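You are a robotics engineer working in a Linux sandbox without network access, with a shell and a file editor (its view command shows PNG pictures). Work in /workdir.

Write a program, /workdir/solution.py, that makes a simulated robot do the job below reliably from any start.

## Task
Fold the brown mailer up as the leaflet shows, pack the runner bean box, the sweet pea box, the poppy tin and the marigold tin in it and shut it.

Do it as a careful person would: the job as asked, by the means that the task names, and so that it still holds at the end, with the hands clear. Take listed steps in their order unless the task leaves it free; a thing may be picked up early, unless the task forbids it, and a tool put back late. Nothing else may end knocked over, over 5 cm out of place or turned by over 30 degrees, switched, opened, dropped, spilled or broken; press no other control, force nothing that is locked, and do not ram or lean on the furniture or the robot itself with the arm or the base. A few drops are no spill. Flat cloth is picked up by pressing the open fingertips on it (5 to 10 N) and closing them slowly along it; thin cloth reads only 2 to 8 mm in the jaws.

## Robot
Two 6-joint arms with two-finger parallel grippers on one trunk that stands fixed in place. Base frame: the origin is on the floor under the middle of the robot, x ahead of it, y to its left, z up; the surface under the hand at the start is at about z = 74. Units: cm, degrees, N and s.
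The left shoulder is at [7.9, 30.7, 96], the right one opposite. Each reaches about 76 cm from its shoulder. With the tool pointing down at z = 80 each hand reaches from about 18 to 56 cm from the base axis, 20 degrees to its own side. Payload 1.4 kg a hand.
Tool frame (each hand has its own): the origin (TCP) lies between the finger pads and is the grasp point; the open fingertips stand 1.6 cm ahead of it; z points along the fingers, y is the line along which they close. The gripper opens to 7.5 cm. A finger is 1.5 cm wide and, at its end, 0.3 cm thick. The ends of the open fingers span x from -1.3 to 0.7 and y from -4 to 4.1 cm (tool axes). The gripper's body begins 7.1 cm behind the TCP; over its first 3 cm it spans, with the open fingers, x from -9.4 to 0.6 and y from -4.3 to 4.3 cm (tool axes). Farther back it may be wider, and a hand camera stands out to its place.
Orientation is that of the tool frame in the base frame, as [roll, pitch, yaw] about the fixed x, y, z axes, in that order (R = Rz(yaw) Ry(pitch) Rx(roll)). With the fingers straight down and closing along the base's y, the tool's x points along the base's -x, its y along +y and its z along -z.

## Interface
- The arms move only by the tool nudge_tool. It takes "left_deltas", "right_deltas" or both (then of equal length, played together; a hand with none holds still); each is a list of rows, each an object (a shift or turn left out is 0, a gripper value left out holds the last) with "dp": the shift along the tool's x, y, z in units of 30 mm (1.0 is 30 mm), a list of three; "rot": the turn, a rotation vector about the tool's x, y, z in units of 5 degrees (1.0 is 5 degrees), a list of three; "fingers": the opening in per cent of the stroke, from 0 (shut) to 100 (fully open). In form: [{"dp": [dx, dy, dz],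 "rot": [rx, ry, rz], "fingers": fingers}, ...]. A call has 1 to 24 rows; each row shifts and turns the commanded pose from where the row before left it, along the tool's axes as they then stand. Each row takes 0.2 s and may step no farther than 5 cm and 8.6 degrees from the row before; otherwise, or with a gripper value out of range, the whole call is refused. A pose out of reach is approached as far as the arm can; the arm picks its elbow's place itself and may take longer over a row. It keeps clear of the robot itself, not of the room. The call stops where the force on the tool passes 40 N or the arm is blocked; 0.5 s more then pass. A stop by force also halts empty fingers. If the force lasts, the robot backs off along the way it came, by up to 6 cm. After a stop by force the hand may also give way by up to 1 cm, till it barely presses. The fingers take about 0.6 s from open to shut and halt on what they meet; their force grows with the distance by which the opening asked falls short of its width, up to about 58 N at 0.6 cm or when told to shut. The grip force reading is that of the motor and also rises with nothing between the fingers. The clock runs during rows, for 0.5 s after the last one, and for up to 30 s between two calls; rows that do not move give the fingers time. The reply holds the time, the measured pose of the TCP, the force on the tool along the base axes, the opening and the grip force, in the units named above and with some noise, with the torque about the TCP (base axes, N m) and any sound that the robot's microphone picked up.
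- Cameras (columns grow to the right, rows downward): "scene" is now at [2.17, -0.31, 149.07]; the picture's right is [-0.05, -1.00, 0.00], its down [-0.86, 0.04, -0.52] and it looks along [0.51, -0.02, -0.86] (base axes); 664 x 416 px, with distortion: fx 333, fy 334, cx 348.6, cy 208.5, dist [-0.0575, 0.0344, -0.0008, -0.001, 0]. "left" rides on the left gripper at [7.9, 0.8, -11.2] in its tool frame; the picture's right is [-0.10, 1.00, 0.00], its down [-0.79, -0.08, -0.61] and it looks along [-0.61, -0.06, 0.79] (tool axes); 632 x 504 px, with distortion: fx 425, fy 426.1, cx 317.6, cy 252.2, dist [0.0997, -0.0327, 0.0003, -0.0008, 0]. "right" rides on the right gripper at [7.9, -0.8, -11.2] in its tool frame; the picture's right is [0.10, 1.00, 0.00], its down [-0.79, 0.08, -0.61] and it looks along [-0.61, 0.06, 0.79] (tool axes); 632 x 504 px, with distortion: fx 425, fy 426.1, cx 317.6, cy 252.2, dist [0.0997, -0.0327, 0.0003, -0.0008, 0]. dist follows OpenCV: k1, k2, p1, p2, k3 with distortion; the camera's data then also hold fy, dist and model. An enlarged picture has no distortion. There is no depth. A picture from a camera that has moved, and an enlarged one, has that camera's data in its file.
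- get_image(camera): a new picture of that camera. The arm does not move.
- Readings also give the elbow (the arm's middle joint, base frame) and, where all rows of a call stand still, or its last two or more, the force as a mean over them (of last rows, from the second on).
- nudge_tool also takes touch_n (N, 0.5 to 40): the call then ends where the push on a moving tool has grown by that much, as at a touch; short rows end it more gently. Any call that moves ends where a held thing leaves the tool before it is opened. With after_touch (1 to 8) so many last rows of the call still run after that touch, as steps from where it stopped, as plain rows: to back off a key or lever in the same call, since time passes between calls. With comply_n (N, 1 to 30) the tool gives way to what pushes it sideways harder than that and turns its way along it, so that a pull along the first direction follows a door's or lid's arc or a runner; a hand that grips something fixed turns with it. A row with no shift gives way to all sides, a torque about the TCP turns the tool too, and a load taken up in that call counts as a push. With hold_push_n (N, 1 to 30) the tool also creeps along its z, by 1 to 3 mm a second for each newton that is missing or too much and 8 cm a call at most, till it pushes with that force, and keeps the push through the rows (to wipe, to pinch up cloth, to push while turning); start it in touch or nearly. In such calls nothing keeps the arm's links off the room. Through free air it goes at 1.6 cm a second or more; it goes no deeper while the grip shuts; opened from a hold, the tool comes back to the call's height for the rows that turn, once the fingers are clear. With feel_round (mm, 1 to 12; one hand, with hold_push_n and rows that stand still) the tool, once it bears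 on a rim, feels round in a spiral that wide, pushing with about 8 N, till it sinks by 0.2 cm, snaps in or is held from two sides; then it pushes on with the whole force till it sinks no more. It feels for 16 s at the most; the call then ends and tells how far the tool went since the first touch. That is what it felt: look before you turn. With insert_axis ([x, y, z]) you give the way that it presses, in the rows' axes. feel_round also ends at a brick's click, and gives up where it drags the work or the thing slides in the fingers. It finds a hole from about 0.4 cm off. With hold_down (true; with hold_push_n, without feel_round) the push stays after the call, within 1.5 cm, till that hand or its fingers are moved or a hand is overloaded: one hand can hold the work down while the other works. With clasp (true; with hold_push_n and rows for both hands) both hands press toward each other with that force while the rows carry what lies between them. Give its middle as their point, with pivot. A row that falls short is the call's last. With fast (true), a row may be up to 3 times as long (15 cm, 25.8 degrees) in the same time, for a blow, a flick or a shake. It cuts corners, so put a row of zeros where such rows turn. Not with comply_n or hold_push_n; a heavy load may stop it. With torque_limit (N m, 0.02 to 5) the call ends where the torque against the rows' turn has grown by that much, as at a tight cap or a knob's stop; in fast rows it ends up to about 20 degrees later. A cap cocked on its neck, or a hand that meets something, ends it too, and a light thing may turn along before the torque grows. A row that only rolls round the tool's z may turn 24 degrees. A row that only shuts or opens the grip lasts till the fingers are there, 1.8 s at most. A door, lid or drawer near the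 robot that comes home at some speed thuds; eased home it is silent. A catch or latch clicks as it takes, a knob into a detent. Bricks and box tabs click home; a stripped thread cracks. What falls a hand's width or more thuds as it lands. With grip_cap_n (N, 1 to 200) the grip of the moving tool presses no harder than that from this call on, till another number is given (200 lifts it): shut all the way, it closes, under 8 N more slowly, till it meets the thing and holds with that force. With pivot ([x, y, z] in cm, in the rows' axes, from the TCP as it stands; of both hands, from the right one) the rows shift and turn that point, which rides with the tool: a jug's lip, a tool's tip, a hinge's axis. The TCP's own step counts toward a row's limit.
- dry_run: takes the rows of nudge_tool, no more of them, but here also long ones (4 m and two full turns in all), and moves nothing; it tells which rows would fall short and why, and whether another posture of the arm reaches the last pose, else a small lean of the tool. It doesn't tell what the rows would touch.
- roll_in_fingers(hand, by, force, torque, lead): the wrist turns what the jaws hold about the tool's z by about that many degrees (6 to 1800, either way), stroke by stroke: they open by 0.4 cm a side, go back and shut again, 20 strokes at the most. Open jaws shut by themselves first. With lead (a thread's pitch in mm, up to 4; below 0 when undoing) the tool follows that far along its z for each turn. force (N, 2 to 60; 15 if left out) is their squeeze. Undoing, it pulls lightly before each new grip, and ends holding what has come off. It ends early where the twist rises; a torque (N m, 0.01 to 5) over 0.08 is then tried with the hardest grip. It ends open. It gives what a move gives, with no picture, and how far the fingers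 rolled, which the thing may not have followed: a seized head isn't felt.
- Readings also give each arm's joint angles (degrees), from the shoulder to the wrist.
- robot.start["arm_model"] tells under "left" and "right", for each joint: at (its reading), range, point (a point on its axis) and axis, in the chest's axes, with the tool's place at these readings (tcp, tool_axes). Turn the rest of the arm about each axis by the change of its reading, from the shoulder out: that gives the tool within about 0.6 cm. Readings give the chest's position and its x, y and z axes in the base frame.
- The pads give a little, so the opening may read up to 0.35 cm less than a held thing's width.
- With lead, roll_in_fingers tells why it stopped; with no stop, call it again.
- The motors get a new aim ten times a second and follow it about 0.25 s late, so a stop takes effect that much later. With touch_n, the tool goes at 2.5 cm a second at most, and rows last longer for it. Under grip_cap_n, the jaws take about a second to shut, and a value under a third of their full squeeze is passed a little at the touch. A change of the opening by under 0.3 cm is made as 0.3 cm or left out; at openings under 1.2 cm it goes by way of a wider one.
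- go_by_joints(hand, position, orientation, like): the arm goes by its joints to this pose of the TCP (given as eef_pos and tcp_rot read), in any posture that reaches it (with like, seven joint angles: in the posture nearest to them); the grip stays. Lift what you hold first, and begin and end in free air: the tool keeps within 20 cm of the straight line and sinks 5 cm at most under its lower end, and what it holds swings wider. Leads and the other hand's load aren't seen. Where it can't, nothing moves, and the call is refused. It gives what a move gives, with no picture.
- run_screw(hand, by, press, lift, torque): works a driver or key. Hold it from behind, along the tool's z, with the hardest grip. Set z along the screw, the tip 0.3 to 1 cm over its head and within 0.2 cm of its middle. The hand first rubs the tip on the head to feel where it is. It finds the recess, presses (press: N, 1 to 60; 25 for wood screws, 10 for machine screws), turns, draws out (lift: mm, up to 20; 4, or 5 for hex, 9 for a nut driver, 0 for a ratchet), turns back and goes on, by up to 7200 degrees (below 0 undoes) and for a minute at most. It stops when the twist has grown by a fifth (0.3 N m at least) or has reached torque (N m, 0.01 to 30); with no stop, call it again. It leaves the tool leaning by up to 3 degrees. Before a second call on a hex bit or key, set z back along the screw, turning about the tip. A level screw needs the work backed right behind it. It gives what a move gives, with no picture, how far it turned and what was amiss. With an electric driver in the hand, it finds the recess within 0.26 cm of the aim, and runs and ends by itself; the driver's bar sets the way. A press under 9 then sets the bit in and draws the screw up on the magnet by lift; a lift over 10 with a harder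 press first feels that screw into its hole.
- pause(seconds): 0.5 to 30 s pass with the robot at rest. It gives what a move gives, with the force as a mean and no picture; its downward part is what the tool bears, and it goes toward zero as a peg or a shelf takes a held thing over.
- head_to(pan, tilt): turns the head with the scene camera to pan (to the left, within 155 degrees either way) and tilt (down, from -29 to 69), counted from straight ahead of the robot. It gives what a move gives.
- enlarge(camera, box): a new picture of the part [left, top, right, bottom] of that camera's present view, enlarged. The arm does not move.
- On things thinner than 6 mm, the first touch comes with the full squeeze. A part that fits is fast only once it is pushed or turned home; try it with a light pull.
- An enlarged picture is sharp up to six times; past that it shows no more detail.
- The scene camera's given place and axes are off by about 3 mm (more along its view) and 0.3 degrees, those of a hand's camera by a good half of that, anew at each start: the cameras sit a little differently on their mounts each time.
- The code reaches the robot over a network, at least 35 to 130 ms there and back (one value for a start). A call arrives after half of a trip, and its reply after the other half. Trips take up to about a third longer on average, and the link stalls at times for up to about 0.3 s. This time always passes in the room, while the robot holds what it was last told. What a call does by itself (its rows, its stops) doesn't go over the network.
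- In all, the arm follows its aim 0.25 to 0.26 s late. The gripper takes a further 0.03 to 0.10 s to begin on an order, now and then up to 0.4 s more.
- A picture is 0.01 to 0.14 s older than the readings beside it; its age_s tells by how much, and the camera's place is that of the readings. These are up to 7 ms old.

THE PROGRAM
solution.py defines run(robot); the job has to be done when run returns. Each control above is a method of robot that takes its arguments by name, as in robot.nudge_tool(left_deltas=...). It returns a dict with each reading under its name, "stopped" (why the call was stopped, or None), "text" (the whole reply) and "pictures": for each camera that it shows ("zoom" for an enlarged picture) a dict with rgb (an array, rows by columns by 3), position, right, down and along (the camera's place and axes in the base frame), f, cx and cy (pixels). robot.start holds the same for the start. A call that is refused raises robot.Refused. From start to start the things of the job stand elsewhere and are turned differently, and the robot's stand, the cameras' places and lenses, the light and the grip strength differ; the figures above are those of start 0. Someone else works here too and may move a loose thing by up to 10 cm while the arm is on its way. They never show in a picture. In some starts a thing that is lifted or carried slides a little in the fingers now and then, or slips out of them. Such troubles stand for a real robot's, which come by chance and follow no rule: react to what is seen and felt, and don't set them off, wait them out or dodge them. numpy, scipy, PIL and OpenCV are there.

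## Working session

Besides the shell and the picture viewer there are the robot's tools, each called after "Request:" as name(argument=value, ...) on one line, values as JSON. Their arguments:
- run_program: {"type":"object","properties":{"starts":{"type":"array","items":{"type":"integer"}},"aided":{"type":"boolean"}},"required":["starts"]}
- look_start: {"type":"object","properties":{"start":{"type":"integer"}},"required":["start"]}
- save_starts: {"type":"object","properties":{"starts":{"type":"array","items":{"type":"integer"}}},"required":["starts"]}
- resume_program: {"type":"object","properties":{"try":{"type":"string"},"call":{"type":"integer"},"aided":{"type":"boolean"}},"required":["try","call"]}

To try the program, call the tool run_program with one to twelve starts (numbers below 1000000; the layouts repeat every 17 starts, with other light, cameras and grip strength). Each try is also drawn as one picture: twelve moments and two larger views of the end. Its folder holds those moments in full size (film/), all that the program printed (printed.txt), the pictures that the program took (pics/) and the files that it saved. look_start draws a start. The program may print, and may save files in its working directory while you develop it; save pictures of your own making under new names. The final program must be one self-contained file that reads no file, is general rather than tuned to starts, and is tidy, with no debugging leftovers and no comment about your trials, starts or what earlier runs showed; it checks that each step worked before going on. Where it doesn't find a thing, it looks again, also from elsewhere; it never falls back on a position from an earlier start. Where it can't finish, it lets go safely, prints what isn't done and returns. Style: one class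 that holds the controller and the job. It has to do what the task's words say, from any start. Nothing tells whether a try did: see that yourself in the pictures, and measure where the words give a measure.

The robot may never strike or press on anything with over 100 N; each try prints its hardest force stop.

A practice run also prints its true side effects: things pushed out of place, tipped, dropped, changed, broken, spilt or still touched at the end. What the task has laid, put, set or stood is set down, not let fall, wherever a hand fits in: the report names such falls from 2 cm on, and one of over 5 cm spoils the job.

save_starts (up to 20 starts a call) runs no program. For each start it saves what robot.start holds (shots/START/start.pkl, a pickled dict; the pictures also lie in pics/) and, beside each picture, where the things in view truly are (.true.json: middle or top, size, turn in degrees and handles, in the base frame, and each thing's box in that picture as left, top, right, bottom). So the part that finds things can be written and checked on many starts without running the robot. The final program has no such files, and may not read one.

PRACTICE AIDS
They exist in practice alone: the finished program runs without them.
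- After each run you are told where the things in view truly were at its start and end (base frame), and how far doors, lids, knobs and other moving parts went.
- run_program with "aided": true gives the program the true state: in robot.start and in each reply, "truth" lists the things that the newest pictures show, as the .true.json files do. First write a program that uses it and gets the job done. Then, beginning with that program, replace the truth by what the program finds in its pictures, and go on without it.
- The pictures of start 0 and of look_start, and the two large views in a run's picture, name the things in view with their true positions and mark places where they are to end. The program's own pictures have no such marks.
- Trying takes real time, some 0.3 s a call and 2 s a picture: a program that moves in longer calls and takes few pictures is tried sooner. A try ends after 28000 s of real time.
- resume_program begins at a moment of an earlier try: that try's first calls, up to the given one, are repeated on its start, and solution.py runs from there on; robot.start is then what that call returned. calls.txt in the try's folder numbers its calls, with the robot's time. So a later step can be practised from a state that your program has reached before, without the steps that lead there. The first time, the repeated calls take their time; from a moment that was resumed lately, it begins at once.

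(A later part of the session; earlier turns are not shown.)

Request:
run_program(starts=[300,301,302,303,304,305,306,307,308,309])

```text
start 300: the program ran to its end; ended at 1020 s after 431 calls; force stops 0; side effects: none; picture: runs/112_start300/film.png
truly, at the start (base frame, cm): brown mailer middle [55.2, -15.1, 74.1], turned 109.0 degrees; runner bean box middle [73.7, 17.8, 75.0], turned -89.0 degrees; brown mailer inside top [54.8, -15.3, 74.3], turned 109.0 degrees; sweet pea box middle [40.6, 11.4, 74.9], turned 163.0 degrees; poppy tin middle [64.3, -47.7, 74.8], turned 128.0 degrees; marigold tin middle [50.9, -40.0, 74.8], turned -94.0 degrees; brown mailer right inner wall middle [48.8, 3.2, 74.1], turned to 0.0 degrees (shut 90.0, open 0.0); brown mailer right back ear middle [43.2, -6.3, 74.1], turned to 0.0 degrees (shut 90.0, open 0.0); brown mailer right lid wing middle [35.4, -10.3, 74.1], turned to 0.0 degrees (shut 90.0, open 0.0); brown mailer right wall top middle [49.8, 0.2, 74.1], turned to 0.0 degrees (shut 90.0, open 0.0); brown mailer right outer wall middle [50.9, -2.9, 74.1], turned to -0.0 degrees (shut 90.0, open 0.0); brown mailer right front ear middle [59.1, -0.8, 74.1], turned to -0.0 degrees (shut 90.0, open 0.0); brown mailer lid middle [39.1, -20.7, 74.1], turned to -0.0 degrees (shut 90.0, open 0.0); brown mailer back wall middle [47.1, -17.9, 74.1], turned to -0.0 degrees (shut 90.0, open 0.0); brown mailer tuck flap middle [31.6, -23.3, 74.1], turned to -0.0 degrees (shut 90.0, open 0.0); brown mailer left lid wing middle [42.7, -31.2, 74.1], turned to 0.0 degrees (shut 90.0, open 0.0)
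truly, at the end (base frame, cm): brown mailer middle [40.0, -3.0, 74.1], turned -88.0 degrees; sweet pea box middle [40.5, -6.0, 75.2], turned -179.0 degrees; brown mailer right wall top middle [40.4, -12.8, 80.0], turned to 82.7 degrees (shut 90.0, open 0.0); brown mailer right front ear middle [37.2, -12.9, 76.9], turned to 89.5 degrees (shut 90.0, open 0.0); brown mailer right outer wall middle [40.4, -13.1, 77.1], turned to 89.6 degrees (shut 90.0, open 0.0); brown mailer right inner wall middle [40.4, -12.4, 77.2], turned to 96.6 degrees (shut 90.0, open 0.0); brown mailer right lid wing middle [40.4, -11.7, 77.6], turned to 96.9 degrees (shut 90.0, open 0.0); drain plate middle [49.0, 76.5, 74.9], turned -90.0 degrees
truly, parts that move: brown mailer right inner wall turns from 90 (shut) to 0 (open) degrees: 0 at the start, 0 to 108.8 on the way, 96.6 at the end; brown mailer right back ear turns from 90 (shut) to 0 (open) degrees: 0 at the start, -18.9 to 148.8 on the way, 89.5 at the end; brown mailer right lid wing turns from 90 (shut) to 0 (open) degrees: 0 at the start, 0 to 166.5 on the way, 96.9 at the end; brown mailer right wall top turns from 90 (shut) to 0 (open) degrees: 0 at the start, 0 to 98.3 on the way, 82.7 at the end; brown mailer right outer wall turns from 90 (shut) to 0 (open) degrees: -0 at the start, -0 to 90.7 on the way, 89.6 at the end; brown mailer right front ear turns from 90 (shut) to 0 (open) degrees: -0 at the start, -21.9 to 172 on the way, 89.5 at the end; brown mailer lid turns from 90 (shut) to 0 (open) degrees: -0 at the start, -7 to 91.5 on the way, 91.5 at the end; brown mailer back wall turns from 90 (shut) to 0 (open) degrees: -0 at the start, -0 to 144.4 on the way, 90.9 at the end
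The mailer is folded, packed and shut.

start 301: the program ran to its end; ended at 976 s after 403 calls; force stops 0; side effects: none; picture: runs/112_start301/film.png
truly, at the start (base frame, cm): brown mailer middle [40.6, 2.8, 74.1], turned -98.0 degrees; runner bean box middle [59.9, 25.6, 75.0], turned 107.0 degrees; brown mailer inside top [41.0, 2.8, 74.3], turned -98.0 degrees; sweet pea box middle [39.5, 33.7, 74.9], turned 64.0 degrees; poppy tin middle [44.2, -25.5, 74.8], turned -159.0 degrees; brown mailer left front ear middle [34.0, 16.1, 74.1], turned to -0.0 degrees (shut 90.0, open 0.0); brown mailer left outer wall middle [42.4, 15.7, 74.1], turned to -0.0 degrees (shut 90.0, open 0.0); brown mailer left wall top middle [42.9, 18.9, 74.1], turned to 0.0 degrees (shut 90.0, open 0.0); brown mailer left inner wall middle [43.3, 22.1, 74.1], turned to 0.0 degrees (shut 90.0, open 0.0); brown mailer front wall middle [32.1, 4.0, 74.1], turned to 0.0 degrees (shut 90.0, open 0.0); brown mailer right front ear middle [30.5, -8.1, 74.1], turned to -0.0 degrees (shut 90.0, open 0.0); brown mailer left back ear middle [50.6, 13.8, 74.1], turned to 0.0 degrees (shut 90.0, open 0.0); brown mailer right outer wall middle [38.7, -10.0, 74.1], turned to -0.0 degrees (shut 90.0, open 0.0); brown mailer right wall top middle [38.3, -13.2, 74.1], turned to 0.0 degrees (shut 90.0, open 0.0); brown mailer right inner wall middle [37.8, -16.4, 74.1], turned to 0.0 degrees (shut 90.0, open 0.0); brown mailer back wall middle [49.1, 1.6, 74.1], turned to -0.0 degrees (shut 90.0, open 0.0)
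truly, at the end (base frame, cm): brown mailer middle [40.6, 3.4, 74.1], turned -91.0 degrees; sweet pea box middle [40.8, 0.2, 75.2], turned -4.0 degrees; brown mailer left wall top middle [40.8, 13.2, 80.0], turned to 81.1 degrees (shut 90.0, open 0.0); brown mailer left front ear middle [37.6, 13.2, 77.0], turned to 89.6 degrees (shut 90.0, open 0.0); brown mailer left outer wall middle [40.8, 13.5, 77.1], turned to 89.6 degrees (shut 90.0, open 0.0); brown mailer left inner wall middle [40.8, 12.8, 77.2], turned to 98.1 degrees (shut 90.0, open 0.0); brown mailer left lid wing middle [40.8, 12.0, 77.6], turned to 99.0 degrees (shut 90.0, open 0.0)
truly, parts that move: brown mailer left front ear turns from 90 (shut) to 0 (open) degrees: -0 at the start, -18.1 to 172 on the way, 89.6 at the end; brown mailer left outer wall turns from 90 (shut) to 0 (open) degrees: -0 at the start, -0 to 90.5 on the way, 89.6 at the end; brown mailer left wall top turns from 90 (shut) to 0 (open) degrees: 0 at the start, 0 to 99 on the way, 81.1 at the end; brown mailer left inner wall turns from 90 (shut) to 0 (open) degrees: 0 at the start, 0 to 104.8 on the way, 98.1 at the end; brown mailer front wall turns from 90 (shut) to 0 (open) degrees: 0 at the start, 0 to 144.9 on the way, 89.2 at the end; brown mailer right front ear turns from 90 (shut) to 0 (open) degrees: -0 at the start, -19.6 to 159.2 on the way, 89.5 at the end; brown mailer left back ear turns from 90 (shut) to 0 (open) degrees: 0 at the start, -8 to 147.8 on the way, 89.5 at the end; brown mailer right outer wall turns from 90 (shut) to 0 (open) degrees: -0 at the start, -0.1 to 90.6 on the way, 89.6 at the end
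The mailer is folded, packed and shut.

start 302: the program ran to its end; ended at 577 s after 230 calls; force stops 0; side effects: none; picture: runs/112_start302/film.png
truly, at the start (base frame, cm): brown mailer middle [27.0, 11.5, 74.1], turned -123.0 degrees; runner bean box middle [42.6, 44.3, 75.0], turned -136.0 degrees; brown mailer inside top [27.3, 11.3, 74.3], turned -123.0 degrees; sweet pea box middle [31.2, 42.4, 74.9], turned -174.0 degrees; poppy tin middle [41.3, -24.1, 74.8], turned -62.0 degrees; marigold tin middle [23.2, -31.4, 74.8], turned -159.0 degrees; brown mailer right back ear middle [27.4, -3.3, 74.1], turned to 0.0 degrees (shut 90.0, open 0.0); brown mailer left outer wall middle [34.1, 22.4, 74.1], turned to -0.0 degrees (shut 90.0, open 0.0); brown mailer left wall top middle [35.8, 25.1, 74.1], turned to 0.0 degrees (shut 90.0, open 0.0); brown mailer left front ear middle [26.6, 26.4, 74.1], turned to -0.0 degrees (shut 90.0, open 0.0); brown mailer left inner wall middle [37.6, 27.8, 74.1], turned to 0.0 degrees (shut 90.0, open 0.0); brown mailer right outer wall middle [19.9, 0.6, 74.1], turned to -0.0 degrees (shut 90.0, open 0.0); brown mailer right lid wing middle [35.2, -7.1, 74.1], turned to 0.0 degrees (shut 90.0, open 0.0); brown mailer right wall top middle [18.1, -2.1, 74.1], turned to 0.0 degrees (shut 90.0, open 0.0); brown mailer right inner wall middle [16.4, -4.8, 74.1], turned to 0.0 degrees (shut 90.0, open 0.0); brown mailer left back ear middle [40.7, 17.2, 74.1], turned to 0.0 degrees (shut 90.0, open 0.0)
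truly, at the end (base frame, cm): brown mailer middle [40.7, 4.8, 74.1], turned -89.0 degrees; runner bean box middle [42.6, 44.3, 75.0], turned -136.0 degrees; brown mailer inside top [41.1, 4.8, 74.3], turned -89.0 degrees; sweet pea box middle [32.4, 54.8, 74.9], turned -137.0 degrees; poppy tin middle [52.2, -38.2, 74.8], turned -15.0 degrees; marigold tin middle [38.4, -42.8, 74.8], turned -143.0 degrees; brown mailer left inner wall middle [40.5, 24.2, 74.2], turned to -0.0 degrees (shut 90.0, open 0.0); brown mailer left wall top middle [40.5, 21.0, 74.2], turned to -0.0 degrees (shut 90.0, open 0.0); brown mailer left lid wing middle [46.6, 15.9, 85.5], turned to 1.0 degrees (shut 90.0, open 0.0); brown mailer left outer wall middle [40.6, 17.8, 74.2], turned to 0.2 degrees (shut 90.0, open 0.0); brown mailer left front ear middle [37.3, 14.0, 77.0], turned to 101.9 degrees (shut 90.0, open 0.0); brown mailer left back ear middle [43.9, 14.2, 77.0], turned to 98.4 degrees (shut 90.0, open 0.0)
truly, parts that move: brown mailer right back ear turns from 90 (shut) to 0 (open) degrees: 0 at the start, -23.6 to 147.1 on the way, 89.5 at the end; brown mailer left outer wall turns from 90 (shut) to 0 (open) degrees: -0 at the start, -0 to 2.7 on the way, 0.2 at the end; brown mailer left wall top turns from 90 (shut) to 0 (open) degrees: 0 at the start, 0 to 0 on the way, -0 at the end; brown mailer left front ear turns from 90 (shut) to 0 (open) degrees: -0 at the start, -10.3 to 170.1 on the way, 101.9 at the end; brown mailer left inner wall turns from 90 (shut) to 0 (open) degrees: 0 at the start, 0 to 0 on the way, -0 at the end; brown mailer right outer wall turns from 90 (shut) to 0 (open) degrees: -0 at the start, -0 to 90.5 on the way, 89.6 at the end; brown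 mailer right lid wing turns from 90 (shut) to 0 (open) degrees: 0 at the start, -0.5 to 1 on the way, -0.5 at the end; brown mailer right wall top turns from 90 (shut) to 0 (open) degrees: 0 at the start, -0.1 to 92.8 on the way, 82.4 at the end
Stopped, as the front wall is out of reach. Not done: locking the left side; packing the seeds; bending the wings and the flap in; shutting the lid.

start 303: the program ran to its end; ended at 111 s after 96 calls; force stops 0; side effects: none; picture: runs/112_start303/film.png
truly, at the start (base frame, cm): brown mailer middle [41.6, -19.6, 74.1], turned 13.0 degrees; runner bean box middle [59.2, 8.7, 75.0], turned -46.0 degrees; brown mailer inside top [41.5, -19.2, 74.3], turned 13.0 degrees; sweet pea box middle [47.4, 26.3, 74.9], turned 68.0 degrees; poppy tin middle [43.5, -49.5, 74.8], turned 111.0 degrees; marigold tin middle [37.0, -38.8, 74.8], turned -14.0 degrees; brown mailer left front ear middle [31.5, -30.5, 74.1], turned to -0.0 degrees (shut 90.0, open 0.0); brown mailer left outer wall middle [28.9, -22.5, 74.1], turned to -0.0 degrees (shut 90.0, open 0.0); brown mailer left wall top middle [25.8, -23.2, 74.1], turned to -0.0 degrees (shut 90.0, open 0.0); brown mailer left inner wall middle [22.7, -23.9, 74.1], turned to -0.0 degrees (shut 90.0, open 0.0); brown mailer left back ear middle [27.8, -14.1, 74.1], turned to 0.0 degrees (shut 90.0, open 0.0); brown mailer front wall middle [43.5, -27.9, 74.1], turned to 0.0 degrees (shut 90.0, open 0.0); brown mailer back wall middle [39.7, -11.3, 74.1], turned to -0.0 degrees (shut 90.0, open 0.0); brown mailer left lid wing middle [27.1, -5.4, 74.1], turned to 0.0 degrees (shut 90.0, open 0.0); brown mailer lid middle [37.9, -3.1, 74.1], turned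 to -0.0 degrees (shut 90.0, open 0.0); brown mailer right front ear middle [55.4, -25.2, 74.1], turned to -0.0 degrees (shut 90.0, open 0.0)
truly, at the end (base frame, cm): brown mailer middle [41.6, -19.6, 74.1], turned 13.0 degrees; runner bean box middle [59.2, 8.7, 75.0], turned -46.0 degrees; brown mailer inside top [41.5, -19.2, 74.3], turned 13.0 degrees; sweet pea box middle [47.4, 26.3, 74.9], turned 68.0 degrees; poppy tin middle [43.5, -49.5, 74.8], turned 111.0 degrees; marigold tin middle [37.0, -38.8, 74.8], turned -14.0 degrees; brown mailer left front ear middle [31.5, -30.5, 74.1], turned to -0.0 degrees (shut 90.0, open 0.0); brown mailer left inner wall middle [22.7, -23.9, 74.1], turned to -0.0 degrees (shut 90.0, open 0.0); brown mailer left wall top middle [25.8, -23.2, 74.1], turned to -0.0 degrees (shut 90.0, open 0.0); brown mailer left outer wall middle [28.9, -22.5, 74.1], turned to -0.0 degrees (shut 90.0, open 0.0); brown mailer front wall middle [43.5, -27.9, 74.1], turned to 0.0 degrees (shut 90.0, open 0.0); brown mailer left back ear middle [27.8, -14.1, 74.1], turned to 0.0 degrees (shut 90.0, open 0.0); drain plate middle [39.0, 76.5, 74.9], turned -90.0 degrees; brown mailer right front ear middle [55.4, -25.2, 74.1], turned to -0.0 degrees (shut 90.0, open 0.0); brown mailer back wall middle [39.7, -11.3, 74.1], turned to -0.0 degrees (shut 90.0, open 0.0)
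truly, parts that move: brown mailer left front ear turns from 90 (shut) to 0 (open) degrees: -0 at the start, -0 to -0 on the way, -0 at the end; brown mailer left outer wall turns from 90 (shut) to 0 (open) degrees: -0 at the start, -0 to -0 on the way, -0 at the end; brown mailer left wall top turns from 90 (shut) to 0 (open) degrees: -0 at the start, -0 to -0 on the way, -0 at the end; brown mailer left inner wall turns from 90 (shut) to 0 (open) degrees: -0 at the start, -0 to -0 on the way, -0 at the end; brown mailer left back ear turns from 90 (shut) to 0 (open) degrees: 0 at the start, 0 to 0 on the way, 0 at the end; brown mailer front wall turns from 90 (shut) to 0 (open) degrees: 0 at the start, 0 to 0 on the way, 0 at the end; brown mailer back wall turns from 90 (shut) to 0 (open) degrees: -0 at the start, -0 to -0 on the way, -0 at the end; brown mailer left lid wing turns from 90 (shut) to 0 (open) degrees: 0 at the start, 0 to 0 on the way, 0 at the end
Stopped, as the right hand's camera did not make out the mailer. Not done: finding the mailer; laying the seed packs aside; raising the front and back walls; folding the ears in; locking the right side; locking the left side; packing the seeds; bending the wings and the flap in; shutting the lid.

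start 304: the program ran to its end; ended at 907 s after 372 calls; force stops 0; side effects: none; picture: runs/112_start304/film.png
truly, at the start (base frame, cm): brown mailer middle [40.2, 15.1, 74.1], turned 88.0 degrees; runner bean box middle [34.6, 54.4, 75.0], turned -53.0 degrees; brown mailer inside top [39.8, 15.2, 74.3], turned 88.0 degrees; sweet pea box middle [27.8, 43.8, 74.9], turned 92.0 degrees; poppy tin middle [30.3, -23.5, 74.8], turned -115.0 degrees; marigold tin middle [57.7, -15.3, 74.8], turned 98.0 degrees; brown mailer left back ear middle [31.5, 3.2, 74.1], turned to 0.0 degrees (shut 90.0, open 0.0); brown mailer left lid wing middle [22.9, 4.6, 74.1], turned to 0.0 degrees (shut 90.0, open 0.0); brown mailer left inner wall middle [39.7, -4.3, 74.1], turned to 0.0 degrees (shut 90.0, open 0.0); brown mailer left wall top middle [39.8, -1.1, 74.1], turned to 0.0 degrees (shut 90.0, open 0.0); brown mailer left outer wall middle [39.9, 2.2, 74.1], turned to -0.0 degrees (shut 90.0, open 0.0); brown mailer right back ear middle [32.2, 27.6, 74.1], turned to 0.0 degrees (shut 90.0, open 0.0); brown mailer right lid wing middle [23.5, 26.7, 74.1], turned to 0.0 degrees (shut 90.0, open 0.0); brown mailer right wall top middle [40.7, 31.4, 74.1], turned to 0.0 degrees (shut 90.0, open 0.0); brown mailer right inner wall middle [40.8, 34.6, 74.1], turned to 0.0 degrees (shut 90.0, open 0.0); brown mailer right outer wall middle [40.6, 28.1, 74.1], turned to -0.0 degrees (shut 90.0, open 0.0)
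truly, at the end (base frame, cm): brown mailer middle [40.8, 3.7, 74.1], turned -87.0 degrees; sweet pea box middle [41.2, 0.8, 75.2], turned 2.0 degrees; brown mailer left wall top middle [40.2, 13.5, 80.0], turned to 82.9 degrees (shut 90.0, open 0.0); brown mailer left front ear middle [37.0, 13.3, 77.0], turned to 89.5 degrees (shut 90.0, open 0.0); brown mailer left outer wall middle [40.2, 13.8, 77.1], turned to 89.6 degrees (shut 90.0, open 0.0); brown mailer left inner wall middle [40.2, 13.1, 77.2], turned to 96.4 degrees (shut 90.0, open 0.0); brown mailer left lid wing middle [40.3, 12.3, 77.6], turned to 99.4 degrees (shut 90.0, open 0.0)
truly, parts that move: brown mailer left back ear turns from 90 (shut) to 0 (open) degrees: 0 at the start, -14.5 to 160.6 on the way, 89.5 at the end; brown mailer left lid wing turns from 90 (shut) to 0 (open) degrees: 0 at the start, 0 to 166.1 on the way, 99.4 at the end; brown mailer left inner wall turns from 90 (shut) to 0 (open) degrees: 0 at the start, 0 to 106.2 on the way, 96.4 at the end; brown mailer left wall top turns from 90 (shut) to 0 (open) degrees: 0 at the start, 0 to 99 on the way, 82.9 at the end; brown mailer left outer wall turns from 90 (shut) to 0 (open) degrees: -0 at the start, -0 to 90.6 on the way, 89.6 at the end; brown mailer right back ear turns from 90 (shut) to 0 (open) degrees: 0 at the start, -0.9 to 156.7 on the way, 89.5 at the end; brown mailer right lid wing turns from 90 (shut) to 0 (open) degrees: 0 at the start, -0.2 to 167.3 on the way, 100.2 at the end; brown mailer right wall top turns from 90 (shut) to 0 (open) degrees: 0 at the start, 0 to 97.5 on the way, 83.2 at the end
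The mailer is folded, packed and shut.

start 305: the program ran to its end; ended at 964 s after 418 calls; force stops 0; side effects: none; picture: runs/112_start305/film.png
truly, at the start (base frame, cm): brown mailer middle [41.5, 8.9, 74.1], turned 59.0 degrees; runner bean box middle [64.0, 35.4, 75.0], turned 46.0 degrees; brown mailer inside top [41.1, 9.1, 74.3], turned 59.0 degrees; sweet pea box middle [45.1, 36.9, 74.9], turned -119.0 degrees; poppy tin middle [53.7, -19.9, 74.8], turned -43.0 degrees; marigold tin middle [32.1, -18.4, 74.8], turned 1.0 degrees; brown mailer left inner wall middle [31.6, -7.8, 74.1], turned to 0.0 degrees (shut 90.0, open 0.0); brown mailer left wall top middle [33.2, -5.1, 74.1], turned to 0.0 degrees (shut 90.0, open 0.0); brown mailer left outer wall middle [34.9, -2.3, 74.1], turned to -0.0 degrees (shut 90.0, open 0.0); brown mailer left front ear middle [42.5, -5.9, 74.1], turned to -0.0 degrees (shut 90.0, open 0.0); brown mailer left back ear middle [28.0, 2.6, 74.1], turned to 0.0 degrees (shut 90.0, open 0.0); brown mailer left lid wing middle [21.2, 8.0, 74.1], turned to 0.0 degrees (shut 90.0, open 0.0); brown mailer front wall middle [48.8, 4.6, 74.1], turned to 0.0 degrees (shut 90.0, open 0.0); brown mailer back wall middle [34.1, 13.2, 74.1], turned to -0.0 degrees (shut 90.0, open 0.0); brown mailer right lid wing middle [32.4, 27.1, 74.1], turned to 0.0 degrees (shut 90.0, open 0.0); brown mailer lid middle [26.9, 17.5, 74.1], turned to -0.0 degrees (shut 90.0, open 0.0)
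truly, at the end (base frame, cm): brown mailer middle [40.0, 4.0, 74.1], turned -90.0 degrees; sweet pea box middle [40.2, 0.9, 75.2], turned 177.0 degrees; brown mailer left wall top middle [40.0, 13.7, 80.0], turned to 83.4 degrees (shut 90.0, open 0.0); brown mailer left front ear middle [36.8, 13.7, 77.0], turned to 89.5 degrees (shut 90.0, open 0.0); brown mailer left outer wall middle [40.0, 14.1, 77.1], turned to 89.6 degrees (shut 90.0, open 0.0); brown mailer left inner wall middle [40.0, 13.3, 77.2], turned to 95.8 degrees (shut 90.0, open 0.0); brown mailer left lid wing middle [40.0, 12.6, 77.6], turned to 97.3 degrees (shut 90.0, open 0.0)
truly, parts that move: brown mailer left inner wall turns from 90 (shut) to 0 (open) degrees: 0 at the start, -0.4 to 105.8 on the way, 95.8 at the end; brown mailer left wall top turns from 90 (shut) to 0 (open) degrees: 0 at the start, -1.2 to 98.8 on the way, 83.4 at the end; brown mailer left outer wall turns from 90 (shut) to 0 (open) degrees: -0 at the start, -0 to 90.5 on the way, 89.6 at the end; brown mailer left front ear turns from 90 (shut) to 0 (open) degrees: -0 at the start, -21.9 to 172 on the way, 89.5 at the end; brown mailer left back ear turns from 90 (shut) to 0 (open) degrees: 0 at the start, -17.7 to 154.9 on the way, 89.5 at the end; brown mailer left lid wing turns from 90 (shut) to 0 (open) degrees: 0 at the start, 0 to 166 on the way, 97.3 at the end; brown mailer front wall turns from 90 (shut) to 0 (open) degrees: 0 at the start, 0 to 145.8 on the way, 89.2 at the end; brown mailer back wall turns from 90 (shut) to 0 (open) degrees: -0 at the start, -0 to 143.9 on the way, 91.2 at the end
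The mailer is folded, packed and shut.

start 306: the program ran to its end; ended at 969 s after 378 calls; force stops 0; side effects: none; picture: runs/112_start306/film.png
truly, at the start (base frame, cm): brown mailer middle [55.4, -15.8, 74.1], turned 89.0 degrees; runner bean box middle [48.2, 15.4, 75.0], turned -145.0 degrees; brown mailer inside top [55.0, -15.8, 74.3], turned 89.0 degrees; sweet pea box middle [37.2, 35.2, 74.9], turned -101.0 degrees; poppy tin middle [38.3, -37.8, 74.8], turned -77.0 degrees; marigold tin middle [47.8, -45.8, 74.8], turned -144.0 degrees; brown mailer tuck flap middle [30.4, -15.3, 74.1], turned to -0.0 degrees (shut 90.0, open 0.0); brown mailer left lid wing middle [38.1, -26.5, 74.1], turned to 0.0 degrees (shut 90.0, open 0.0); brown mailer lid middle [38.5, -15.5, 74.1], turned to -0.0 degrees (shut 90.0, open 0.0); brown mailer right lid wing middle [38.6, -4.4, 74.1], turned to 0.0 degrees (shut 90.0, open 0.0); brown mailer left back ear middle [46.7, -27.9, 74.1], turned to 0.0 degrees (shut 90.0, open 0.0); brown mailer back wall middle [46.8, -15.6, 74.1], turned to -0.0 degrees (shut 90.0, open 0.0); brown mailer right back ear middle [47.3, -3.4, 74.1], turned to 0.0 degrees (shut 90.0, open 0.0); brown mailer left outer wall middle [55.1, -28.8, 74.1], turned to -0.0 degrees (shut 90.0, open 0.0); brown mailer left wall top middle [55.1, -32.1, 74.1], turned to 0.0 degrees (shut 90.0, open 0.0); brown mailer left inner wall middle [55.0, -35.2, 74.1], turned to 0.0 degrees (shut 90.0, open 0.0)
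truly, at the end (base frame, cm): brown mailer middle [41.0, -2.5, 74.1], turned -88.0 degrees; sweet pea box middle [41.5, -5.4, 75.2], turned -179.0 degrees; brown mailer right front ear middle [38.1, -12.4, 76.9], turned to 89.5 degrees (shut 90.0, open 0.0); brown mailer right wall top middle [41.3, -12.3, 80.0], turned to 82.4 degrees (shut 90.0, open 0.0); brown mailer right outer wall middle [41.3, -12.6, 77.1], turned to 89.6 degrees (shut 90.0, open 0.0); brown mailer right inner wall middle [41.3, -11.9, 77.2], turned to 96.8 degrees (shut 90.0, open 0.0); brown mailer right lid wing middle [41.4, -11.2, 77.6], turned to 97.7 degrees (shut 90.0, open 0.0); brown mailer left wall top middle [40.6, 7.3, 80.0], turned to 82.6 degrees (shut 90.0, open 0.0)
truly, parts that move: brown mailer tuck flap turns from 90 (shut) to 0 (open) degrees: -0 at the start, -0 to 105 on the way, 88 at the end; brown mailer left lid wing turns from 90 (shut) to 0 (open) degrees: 0 at the start, 0 to 166.6 on the way, 97.8 at the end; brown mailer lid turns from 90 (shut) to 0 (open) degrees: -0 at the start, -6.9 to 91.5 on the way, 91.5 at the end; brown mailer right lid wing turns from 90 (shut) to 0 (open) degrees: 0 at the start, 0 to 166.5 on the way, 97.7 at the end; brown mailer left back ear turns from 90 (shut) to 0 (open) degrees: 0 at the start, -22.7 to 155.4 on the way, 89.5 at the end; brown mailer back wall turns from 90 (shut) to 0 (open) degrees: -0 at the start, -0 to 145.8 on the way, 90.9 at the end; brown mailer right back ear turns from 90 (shut) to 0 (open) degrees: 0 at the start, -10 to 147.4 on the way, 89.5 at the end; brown mailer left outer wall turns from 90 (shut) to 0 (open) degrees: -0 at the start, -0.1 to 90.5 on the way, 89.6 at the end
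The mailer is folded, packed and shut.

start 307: the program ran to its end; ended at 900 s after 364 calls; force stops 0; side effects: none; picture: runs/112_start307/film.png
truly, at the start (base frame, cm): brown mailer middle [47.0, 2.0, 74.1], turned 14.0 degrees; runner bean box middle [57.6, 47.5, 75.0], turned 133.0 degrees; brown mailer inside top [46.9, 2.4, 74.3], turned 14.0 degrees; sweet pea box middle [44.0, 52.1, 74.9], turned -102.0 degrees; poppy tin middle [45.6, -21.2, 74.8], turned 118.0 degrees; marigold tin middle [64.3, -13.4, 74.8], turned -31.0 degrees; brown mailer left lid wing middle [32.2, 16.0, 74.1], turned to 0.0 degrees (shut 90.0, open 0.0); brown mailer tuck flap middle [41.1, 26.3, 74.1], turned to -0.0 degrees (shut 90.0, open 0.0); brown mailer lid middle [43.0, 18.5, 74.1], turned to -0.0 degrees (shut 90.0, open 0.0); brown mailer left back ear middle [33.1, 7.3, 74.1], turned to 0.0 degrees (shut 90.0, open 0.0); brown mailer back wall middle [45.0, 10.3, 74.1], turned to -0.0 degrees (shut 90.0, open 0.0); brown mailer right lid wing middle [53.8, 21.1, 74.1], turned to 0.0 degrees (shut 90.0, open 0.0); brown mailer left outer wall middle [34.3, -1.0, 74.1], turned to -0.0 degrees (shut 90.0, open 0.0); brown mailer left wall top middle [31.2, -1.8, 74.1], turned to -0.0 degrees (shut 90.0, open 0.0); brown mailer left inner wall middle [28.1, -2.5, 74.1], turned to -0.0 degrees (shut 90.0, open 0.0); brown mailer right back ear middle [56.9, 13.0, 74.1], turned to 0.0 degrees (shut 90.0, open 0.0)
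truly, at the end (base frame, cm): brown mailer middle [40.8, 5.8, 74.1], turned -91.0 degrees; sweet pea box middle [41.2, 2.8, 75.2], turned 177.0 degrees; brown mailer left wall top middle [40.9, 15.6, 80.0], turned to 83.3 degrees (shut 90.0, open 0.0); brown mailer left front ear middle [37.7, 15.6, 76.9], turned to 89.5 degrees (shut 90.0, open 0.0); brown mailer left outer wall middle [40.9, 15.9, 77.1], turned to 89.6 degrees (shut 90.0, open 0.0); brown mailer left inner wall middle [40.9, 15.2, 77.2], turned to 96.0 degrees (shut 90.0, open 0.0); brown mailer left lid wing middle [40.9, 14.4, 77.6], turned to 98.3 degrees (shut 90.0, open 0.0)
truly, parts that move: brown mailer left lid wing turns from 90 (shut) to 0 (open) degrees: 0 at the start, 0 to 167 on the way, 98.3 at the end; brown mailer tuck flap turns from 90 (shut) to 0 (open) degrees: -0 at the start, -0 to 116.4 on the way, 88.3 at the end; brown mailer lid turns from 90 (shut) to 0 (open) degrees: -0 at the start, -7.7 to 91.3 on the way, 91.3 at the end; brown mailer left back ear turns from 90 (shut) to 0 (open) degrees: 0 at the start, -16.6 to 150.4 on the way, 89.5 at the end; brown mailer back wall turns from 90 (shut) to 0 (open) degrees: -0 at the start, -0 to 143.5 on the way, 91.1 at the end; brown mailer right lid wing turns from 90 (shut) to 0 (open) degrees: 0 at the start, 0 to 165.8 on the way, 99.2 at the end; brown mailer left outer wall turns from 90 (shut) to 0 (open) degrees: -0 at the start, -0 to 90.5 on the way, 89.6 at the end; brown mailer left wall top turns from 90 (shut) to 0 (open) degrees: -0 at the start, -0 to 99.2 on the way, 83.3 at the end
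The mailer is folded, packed and shut.

start 308: the program ran to its end; ended at 958 s after 383 calls; force stops 0; side effects: none; picture: runs/112_start308/film.png
truly, at the start (base frame, cm): brown mailer middle [32.7, -10.1, 74.1], turned -87.0 degrees; runner bean box middle [51.4, 31.8, 75.0], turned -116.0 degrees; brown mailer inside top [33.1, -10.1, 74.3], turned -87.0 degrees; sweet pea box middle [47.2, 10.4, 74.9], turned 110.0 degrees; poppy tin middle [40.0, -43.3, 74.8], turned 119.0 degrees; marigold tin middle [48.1, -28.1, 74.8], turned 106.0 degrees; brown mailer right outer wall middle [33.4, -23.1, 74.1], turned to -0.0 degrees (shut 90.0, open 0.0); brown mailer right wall top middle [33.5, -26.3, 74.1], turned to 0.0 degrees (shut 90.0, open 0.0); brown mailer right back ear middle [41.7, -21.9, 74.1], turned to 0.0 degrees (shut 90.0, open 0.0); brown mailer right inner wall middle [33.7, -29.5, 74.1], turned to 0.0 degrees (shut 90.0, open 0.0); brown mailer right front ear middle [24.9, -22.8, 74.1], turned to -0.0 degrees (shut 90.0, open 0.0); brown mailer back wall middle [41.2, -9.7, 74.1], turned to -0.0 degrees (shut 90.0, open 0.0); brown mailer front wall middle [24.2, -10.6, 74.1], turned to 0.0 degrees (shut 90.0, open 0.0); brown mailer right lid wing middle [50.3, -20.3, 74.1], turned to 0.0 degrees (shut 90.0, open 0.0); brown mailer lid middle [49.6, -9.2, 74.1], turned to -0.0 degrees (shut 90.0, open 0.0); brown mailer left outer wall middle [32.0, 2.9, 74.1], turned to -0.0 degrees (shut 90.0, open 0.0)
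truly, at the end (base frame, cm): brown mailer middle [41.0, -4.0, 74.1], turned -90.0 degrees; sweet pea box middle [40.7, -6.8, 75.2], turned 178.0 degrees; drain plate middle [34.0, 76.5, 74.9], turned -90.0 degrees; brown mailer right wall top middle [41.0, -13.7, 80.0], turned to 82.3 degrees (shut 90.0, open 0.0); brown mailer right front ear middle [37.8, -13.7, 77.0], turned to 89.5 degrees (shut 90.0, open 0.0); brown mailer right outer wall middle [41.0, -14.1, 77.1], turned to 89.6 degrees (shut 90.0, open 0.0); brown mailer right inner wall middle [41.0, -13.4, 77.2], turned to 97.0 degrees (shut 90.0, open 0.0); brown mailer right lid wing middle [41.1, -12.6, 77.6], turned to 99.3 degrees (shut 90.0, open 0.0); pressing disc middle [48.0, 77.0, 75.4], turned -90.0 degrees
truly, parts that move: brown mailer right outer wall turns from 90 (shut) to 0 (open) degrees: -0 at the start, -0 to 90.8 on the way, 89.6 at the end; brown mailer right wall top turns from 90 (shut) to 0 (open) degrees: 0 at the start, 0 to 98.1 on the way, 82.3 at the end; brown mailer right back ear turns from 90 (shut) to 0 (open) degrees: 0 at the start, -8.1 to 156.1 on the way, 89.5 at the end; brown mailer right inner wall turns from 90 (shut) to 0 (open) degrees: 0 at the start, -0.1 to 109.3 on the way, 97 at the end; brown mailer right front ear turns from 90 (shut) to 0 (open) degrees: -0 at the start, -14.8 to 165.3 on the way, 89.5 at the end; brown mailer back wall turns from 90 (shut) to 0 (open) degrees: -0 at the start, -0 to 144.8 on the way, 91.2 at the end; brown mailer front wall turns from 90 (shut) to 0 (open) degrees: 0 at the start, 0 to 143.7 on the way, 89.2 at the end; brown mailer right lid wing turns from 90 (shut) to 0 (open) degrees: 0 at the start, 0 to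 166 on the way, 99.3 at the end
The mailer is folded, packed and shut.

start 309: the program ran to its end; ended at 934 s after 394 calls; force stops 0; side effects: none; picture: runs/112_start309/film.png
truly, at the start (base frame, cm): brown mailer middle [42.8, -4.8, 74.1], turned 15.0 degrees; runner bean box middle [44.5, 31.6, 75.0], turned -125.0 degrees; brown mailer inside top [42.7, -4.4, 74.3], turned 15.0 degrees; sweet pea box middle [24.1, 35.1, 74.9], turned -125.0 degrees; poppy tin middle [36.2, -25.3, 74.8], turned 72.0 degrees; marigold tin middle [29.0, -36.9, 74.8], turned 46.0 degrees; brown mailer left front ear middle [33.1, -16.0, 74.1], turned to -0.0 degrees (shut 90.0, open 0.0); brown mailer left lid wing middle [27.8, 8.9, 74.1], turned to 0.0 degrees (shut 90.0, open 0.0); brown mailer lid middle [38.5, 11.6, 74.1], turned to -0.0 degrees (shut 90.0, open 0.0); brown mailer tuck flap middle [36.5, 19.4, 74.1], turned to -0.0 degrees (shut 90.0, open 0.0); brown mailer left outer wall middle [30.2, -8.1, 74.1], turned to -0.0 degrees (shut 90.0, open 0.0); brown mailer left back ear middle [28.8, 0.2, 74.1], turned to 0.0 degrees (shut 90.0, open 0.0); brown mailer left wall top middle [27.1, -8.9, 74.1], turned to 0.0 degrees (shut 90.0, open 0.0); brown mailer back wall middle [40.6, 3.5, 74.1], turned to -0.0 degrees (shut 90.0, open 0.0); brown mailer front wall middle [45.0, -13.0, 74.1], turned to 0.0 degrees (shut 90.0, open 0.0); brown mailer left inner wall middle [24.0, -9.7, 74.1], turned to 0.0 degrees (shut 90.0, open 0.0)
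truly, at the end (base frame, cm): brown mailer middle [40.6, 0.9, 74.1], turned -90.0 degrees; sweet pea box middle [40.5, -2.0, 75.2], turned 179.0 degrees; brown mailer left wall top middle [40.6, 10.7, 80.0], turned to 83.7 degrees (shut 90.0, open 0.0); brown mailer left front ear middle [37.5, 10.7, 77.0], turned to 89.5 degrees (shut 90.0, open 0.0); brown mailer left outer wall middle [40.7, 11.0, 77.1], turned to 89.6 degrees (shut 90.0, open 0.0); brown mailer left inner wall middle [40.6, 10.3, 77.2], turned to 95.5 degrees (shut 90.0, open 0.0); brown mailer right wall top middle [40.5, -8.8, 80.0], turned to 82.1 degrees (shut 90.0, open 0.0); brown mailer left lid wing middle [40.7, 9.6, 77.6], turned to 96.9 degrees (shut 90.0, open 0.0); brown mailer right front ear middle [37.3, -8.8, 77.0], turned to 89.5 degrees (shut 90.0, open 0.0); brown mailer right outer wall middle [40.5, -9.2, 77.1], turned to 89.6 degrees (shut 90.0, open 0.0); brown mailer right inner wall middle [40.5, -8.5, 77.2], turned to 97.1 degrees (shut 90.0, open 0.0)
truly, parts that move: brown mailer left front ear turns from 90 (shut) to 0 (open) degrees: -0 at the start, -23.8 to 172 on the way, 89.5 at the end; brown mailer left lid wing turns from 90 (shut) to 0 (open) degrees: 0 at the start, 0 to 165.2 on the way, 96.9 at the end; brown mailer lid turns from 90 (shut) to 0 (open) degrees: -0 at the start, -6.6 to 91.3 on the way, 91.3 at the end; brown mailer tuck flap turns from 90 (shut) to 0 (open) degrees: -0 at the start, -0 to 116.3 on the way, 88.3 at the end; brown mailer left outer wall turns from 90 (shut) to 0 (open) degrees: -0 at the start, -0 to 90.6 on the way, 89.6 at the end; brown mailer left back ear turns from 90 (shut) to 0 (open) degrees: 0 at the start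, -14.4 to 159.8 on the way, 89.5 at the end; brown mailer left wall top turns from 90 (shut) to 0 (open) degrees: 0 at the start, 0 to 99.1 on the way, 83.7 at the end; brown mailer back wall turns from 90 (shut) to 0 (open) degrees: -0 at the start, -0 to 142.9 on the way, 91.1 at the end
The mailer is folded, packed and shut.
```

```bash
cd /workdir && ls runs/112_start303/pics | grep png | tr '\n' ' '; python3 - <<'E'
import cv2,numpy as np,glob
fs=sorted(glob.glob('runs/112_start303/pics/*_right.png'))
ims=[cv2.resize(cv2.imread(f),(316,252)) for f in fs[1:13]]
cv2.imwrite('/tmp/m.png',np.vstack([np.hstack(ims[k:k+4]) for k in (0,4,8)]))
E
```

```text
000_left.png 000_right.png 000_scene.png 004_scene.png 005_scene.png 006_zoom.png 008_left.png 011_left.png 013_left.png 015_left.png 018_left.png 020_left.png 022_left.png 025_left.png 027_scene.png 028_zoom.png 030_right.png 033_right.png 035_right.png 038_right.png 040_right.png 042_right.png 045_right.png 047_right.png 050_scene.png 051_zoom.png 053_right.png 056_right.png 058_right.png 061_right.png 063_right.png 065_right.png 068_right.png 070_right.png 072_right.png 075_right.png 077_scene.png 078_zoom.png 080_right.png 083_right.png 085_right.png 087_right.png 090_right.png 092_right.png 094_right.png 097_right.png 099_right.png 101_right.png 104_right.png 106_right.png 108_scene.png 109_zoom.png 
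```

View /tmp/m.png

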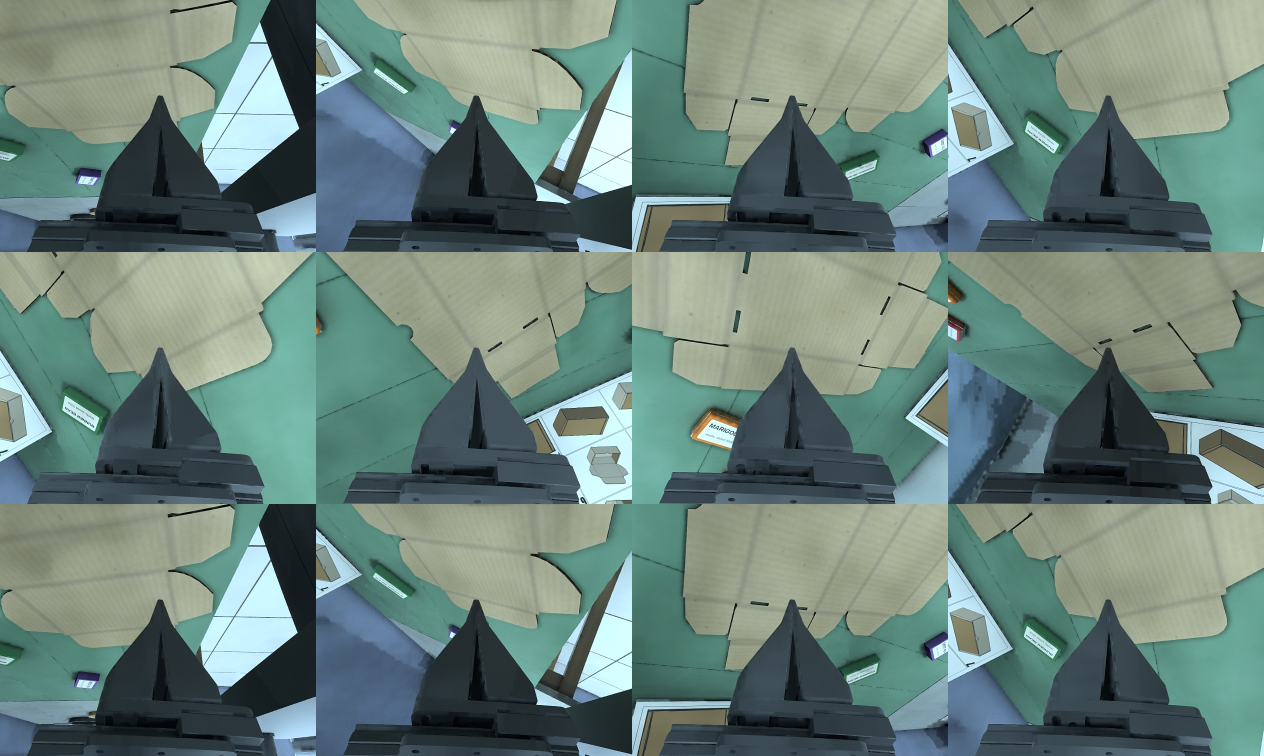

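```bash
cd /workdir && cat > dev/hue1.py <<'E'
import cv2,numpy as np,glob,sys
np.set_printoptions(precision=2,suppress=True,linewidth=200)
def hues(f):
    rgb=cv2.imread(f)[...,::-1]
    logs=np.log(cv2.GaussianBlur(rgb.astype(np.float32),(0,0),.8)+4); return logs[...,:2]-logs[...,1:],rgb
def peaks(h,n=4):
    H,_,_=np.histogram2d(*h[::2,::2].reshape(-1,2).T,bins=80,range=[(-.8,.8)]*2); H=cv2.GaussianBlur(H,(0,0),1.2); out=[]
    for _ in range(n):
        i,j=np.unravel_index(H.argmax(),H.shape); out.append('(%.2f %.2f)%d'%(i/50-.79,j/50-.79,H[i,j])); cv2.circle(H,(int(j),int(i)),6,0,-1)
    return out
for f in sys.argv[1:]:
    h,rgb=hues(f); print(f[-28:],*peaks(h))
E
python3 dev/hue1.py runs/112_start303/pics/0{00_right,30_right,35_right,40_right,08_left,13_left,05_scene,06_zoom}.png; python3 dev/hue1.py runs/112_start30[0-9]/pics/000_right.png
```

```text
_start303/pics/000_right.png (-0.05 0.15)2376 (-0.21 -0.11)1900 (-0.45 0.09)1605 (-0.35 -0.05)117
_start303/pics/030_right.png (-0.05 0.15)2517 (-0.23 -0.09)1498 (-0.45 0.09)791 (-0.25 -0.23)140
_start303/pics/035_right.png (-0.05 0.15)3130 (-0.47 0.11)1503 (-0.21 -0.11)1257 (0.03 0.25)113
_start303/pics/040_right.png (-0.05 0.15)2522 (-0.45 0.09)2427 (-0.23 -0.11)1372 (-0.25 -0.23)142
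2_start303/pics/008_left.png (-0.21 0.23)1979 (0.01 0.05)1413 (0.17 0.29)871 (-0.09 -0.05)274
2_start303/pics/013_left.png (0.17 0.29)2452 (-0.23 0.25)2150 (0.01 0.05)1601 (-0.11 0.27)22
_start303/pics/005_scene.png (-0.03 0.03)2449 (-0.27 0.23)796 (-0.07 -0.11)684 (0.13 0.29)230
2_start303/pics/006_zoom.png (-0.27 0.23)2793 (0.13 0.29)2104 (-0.01 0.07)436 (-0.03 -0.05)104
_start300/pics/000_right.png (0.07 0.09)2615 (-0.17 0.27)1356 (-0.03 -0.03)1093 (0.21 0.31)188
_start301/pics/000_right.png (-0.03 -0.03)1738 (0.13 0.21)1736 (-0.27 0.15)1498 (-0.13 0.05)76
_start302/pics/000_right.png (-0.21 0.23)2055 (0.19 0.27)2053 (0.05 0.01)1681 (-0.03 0.11)167
_start303/pics/000_right.png (-0.05 0.15)2376 (-0.21 -0.11)1900 (-0.45 0.09)1605 (-0.35 -0.05)117
_start304/pics/000_right.png (-0.21 0.25)2499 (0.19 0.29)1933 (0.03 0.05)1652 (-0.05 0.15)90
_start305/pics/000_right.png (-0.25 0.21)2187 (0.17 0.25)1965 (0.01 0.01)1910 (-0.07 0.11)75
_start306/pics/000_right.png (-0.01 -0.01)1957 (0.15 0.25)1885 (-0.25 0.19)1818 (-0.05 -0.13)91
_start307/pics/000_right.png (-0.19 0.25)2166 (0.05 0.07)2017 (-0.05 -0.03)1102 (0.19 0.31)138
_start308/pics/000_right.png (0.17 0.27)2008 (0.01 0.03)1916 (-0.23 0.25)1583 (0.23 0.39)139
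_start309/pics/000_right.png (-0.25 0.19)2053 (0.01 -0.01)1961 (0.15 0.23)1879 (0.21 0.35)120
```

Request:
save_starts(starts=[1000,1001,1002,1003,1004,1005,1006,1007,1008,1009,1010,1011,1012,1013,1014,1015,1016,1017,1018,1019])

```text
shots/1000: start.pkl, pics/000_scene.true.json, pics/000_right.true.json, pics/000_left.true.json
shots/1001: start.pkl, pics/000_scene.true.json, pics/000_right.true.json, pics/000_left.true.json
shots/1002: start.pkl, pics/000_scene.true.json, pics/000_right.true.json, pics/000_left.true.json
shots/1003: start.pkl, pics/000_scene.true.json, pics/000_right.true.json, pics/000_left.true.json
shots/1004: start.pkl, pics/000_scene.true.json, pics/000_right.true.json, pics/000_left.true.json
shots/1005: start.pkl, pics/000_scene.true.json, pics/000_right.true.json, pics/000_left.true.json
shots/1006: start.pkl, pics/000_scene.true.json, pics/000_right.true.json, pics/000_left.true.json
shots/1007: start.pkl, pics/000_scene.true.json, pics/000_right.true.json, pics/000_left.true.json
shots/1008: start.pkl, pics/000_scene.true.json, pics/000_right.true.json, pics/000_left.true.json
shots/1009: start.pkl, pics/000_scene.true.json, pics/000_right.true.json, pics/000_left.true.json
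shots/1010: start.pkl, pics/000_scene.true.json, pics/000_right.true.json, pics/000_left.true.json
shots/1011: start.pkl, pics/000_scene.true.json, pics/000_right.true.json, pics/000_left.true.json
shots/1012: start.pkl, pics/000_scene.true.json, pics/000_right.true.json, pics/000_left.true.json
shots/1013: start.pkl, pics/000_scene.true.json, pics/000_right.true.json, pics/000_left.true.json
shots/1014: start.pkl, pics/000_scene.true.json, pics/000_right.true.json, pics/000_left.true.json
shots/1015: start.pkl, pics/000_scene.true.json, pics/000_right.true.json, pics/000_left.true.json
shots/1016: start.pkl, pics/000_scene.true.json, pics/000_right.true.json, pics/000_left.true.json
shots/1017: start.pkl, pics/000_scene.true.json, pics/000_right.true.json, pics/000_left.true.json
shots/1018: start.pkl, pics/000_scene.true.json, pics/000_right.true.json, pics/000_left.true.json
shots/1019: start.pkl, pics/000_scene.true.json, pics/000_right.true.json, pics/000_left.true.json
```

Request:
save_starts(starts=[1020,1021,1022,1023,1024,1025,1026,1027,1028,1029,1030,1031,1032,1033,1034,1035,1036,1037,1038,1039])

```text
shots/1020: start.pkl, pics/000_scene.true.json, pics/000_right.true.json, pics/000_left.true.json
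shots/1021: start.pkl, pics/000_scene.true.json, pics/000_right.true.json, pics/000_left.true.json
shots/1022: start.pkl, pics/000_scene.true.json, pics/000_right.true.json, pics/000_left.true.json
shots/1023: start.pkl, pics/000_scene.true.json, pics/000_right.true.json, pics/000_left.true.json
shots/1024: start.pkl, pics/000_scene.true.json, pics/000_right.true.json, pics/000_left.true.json
shots/1025: start.pkl, pics/000_scene.true.json, pics/000_right.true.json, pics/000_left.true.json
shots/1026: start.pkl, pics/000_scene.true.json, pics/000_right.true.json, pics/000_left.true.json
shots/1027: start.pkl, pics/000_scene.true.json, pics/000_right.true.json, pics/000_left.true.json
shots/1028: start.pkl, pics/000_scene.true.json, pics/000_right.true.json, pics/000_left.true.json
shots/1029: start.pkl, pics/000_scene.true.json, pics/000_right.true.json, pics/000_left.true.json
shots/1030: start.pkl, pics/000_scene.true.json, pics/000_right.true.json, pics/000_left.true.json
shots/1031: start.pkl, pics/000_scene.true.json, pics/000_right.true.json, pics/000_left.true.json
shots/1032: start.pkl, pics/000_scene.true.json, pics/000_right.true.json, pics/000_left.true.json
shots/1033: start.pkl, pics/000_scene.true.json, pics/000_right.true.json, pics/000_left.true.json
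shots/1034: start.pkl, pics/000_scene.true.json, pics/000_right.true.json, pics/000_left.true.json
shots/1035: start.pkl, pics/000_scene.true.json, pics/000_right.true.json, pics/000_left.true.json
shots/1036: start.pkl, pics/000_scene.true.json, pics/000_right.true.json, pics/000_left.true.json
shots/1037: start.pkl, pics/000_scene.true.json, pics/000_right.true.json, pics/000_left.true.json
shots/1038: start.pkl, pics/000_scene.true.json, pics/000_right.true.json, pics/000_left.true.json
shots/1039: start.pkl, pics/000_scene.true.json, pics/000_right.true.json, pics/000_left.true.json
```

Request:
save_starts(starts=[1040,1041,1042,1043,1044,1045,1046,1047,1048,1049,1050,1051,1052,1053,1054,1055,1056,1057,1058,1059])

```text
shots/1040: start.pkl, pics/000_scene.true.json, pics/000_right.true.json, pics/000_left.true.json
shots/1041: start.pkl, pics/000_scene.true.json, pics/000_right.true.json, pics/000_left.true.json
shots/1042: start.pkl, pics/000_scene.true.json, pics/000_right.true.json, pics/000_left.true.json
shots/1043: start.pkl, pics/000_scene.true.json, pics/000_right.true.json, pics/000_left.true.json
shots/1044: start.pkl, pics/000_scene.true.json, pics/000_right.true.json, pics/000_left.true.json
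shots/1045: start.pkl, pics/000_scene.true.json, pics/000_right.true.json, pics/000_left.true.json
shots/1046: start.pkl, pics/000_scene.true.json, pics/000_right.true.json, pics/000_left.true.json
shots/1047: start.pkl, pics/000_scene.true.json, pics/000_right.true.json, pics/000_left.true.json
shots/1048: start.pkl, pics/000_scene.true.json, pics/000_right.true.json, pics/000_left.true.json
shots/1049: start.pkl, pics/000_scene.true.json, pics/000_right.true.json, pics/000_left.true.json
shots/1050: start.pkl, pics/000_scene.true.json, pics/000_right.true.json, pics/000_left.true.json
shots/1051: start.pkl, pics/000_scene.true.json, pics/000_right.true.json, pics/000_left.true.json
shots/1052: start.pkl, pics/000_scene.true.json, pics/000_right.true.json, pics/000_left.true.json
shots/1053: start.pkl, pics/000_scene.true.json, pics/000_right.true.json, pics/000_left.true.json
shots/1054: start.pkl, pics/000_scene.true.json, pics/000_right.true.json, pics/000_left.true.json
shots/1055: start.pkl, pics/000_scene.true.json, pics/000_right.true.json, pics/000_left.true.json
shots/1056: start.pkl, pics/000_scene.true.json, pics/000_right.true.json, pics/000_left.true.json
shots/1057: start.pkl, pics/000_scene.true.json, pics/000_right.true.json, pics/000_left.true.json
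shots/1058: start.pkl, pics/000_scene.true.json, pics/000_right.true.json, pics/000_left.true.json
shots/1059: start.pkl, pics/000_scene.true.json, pics/000_right.true.json, pics/000_left.true.json
```

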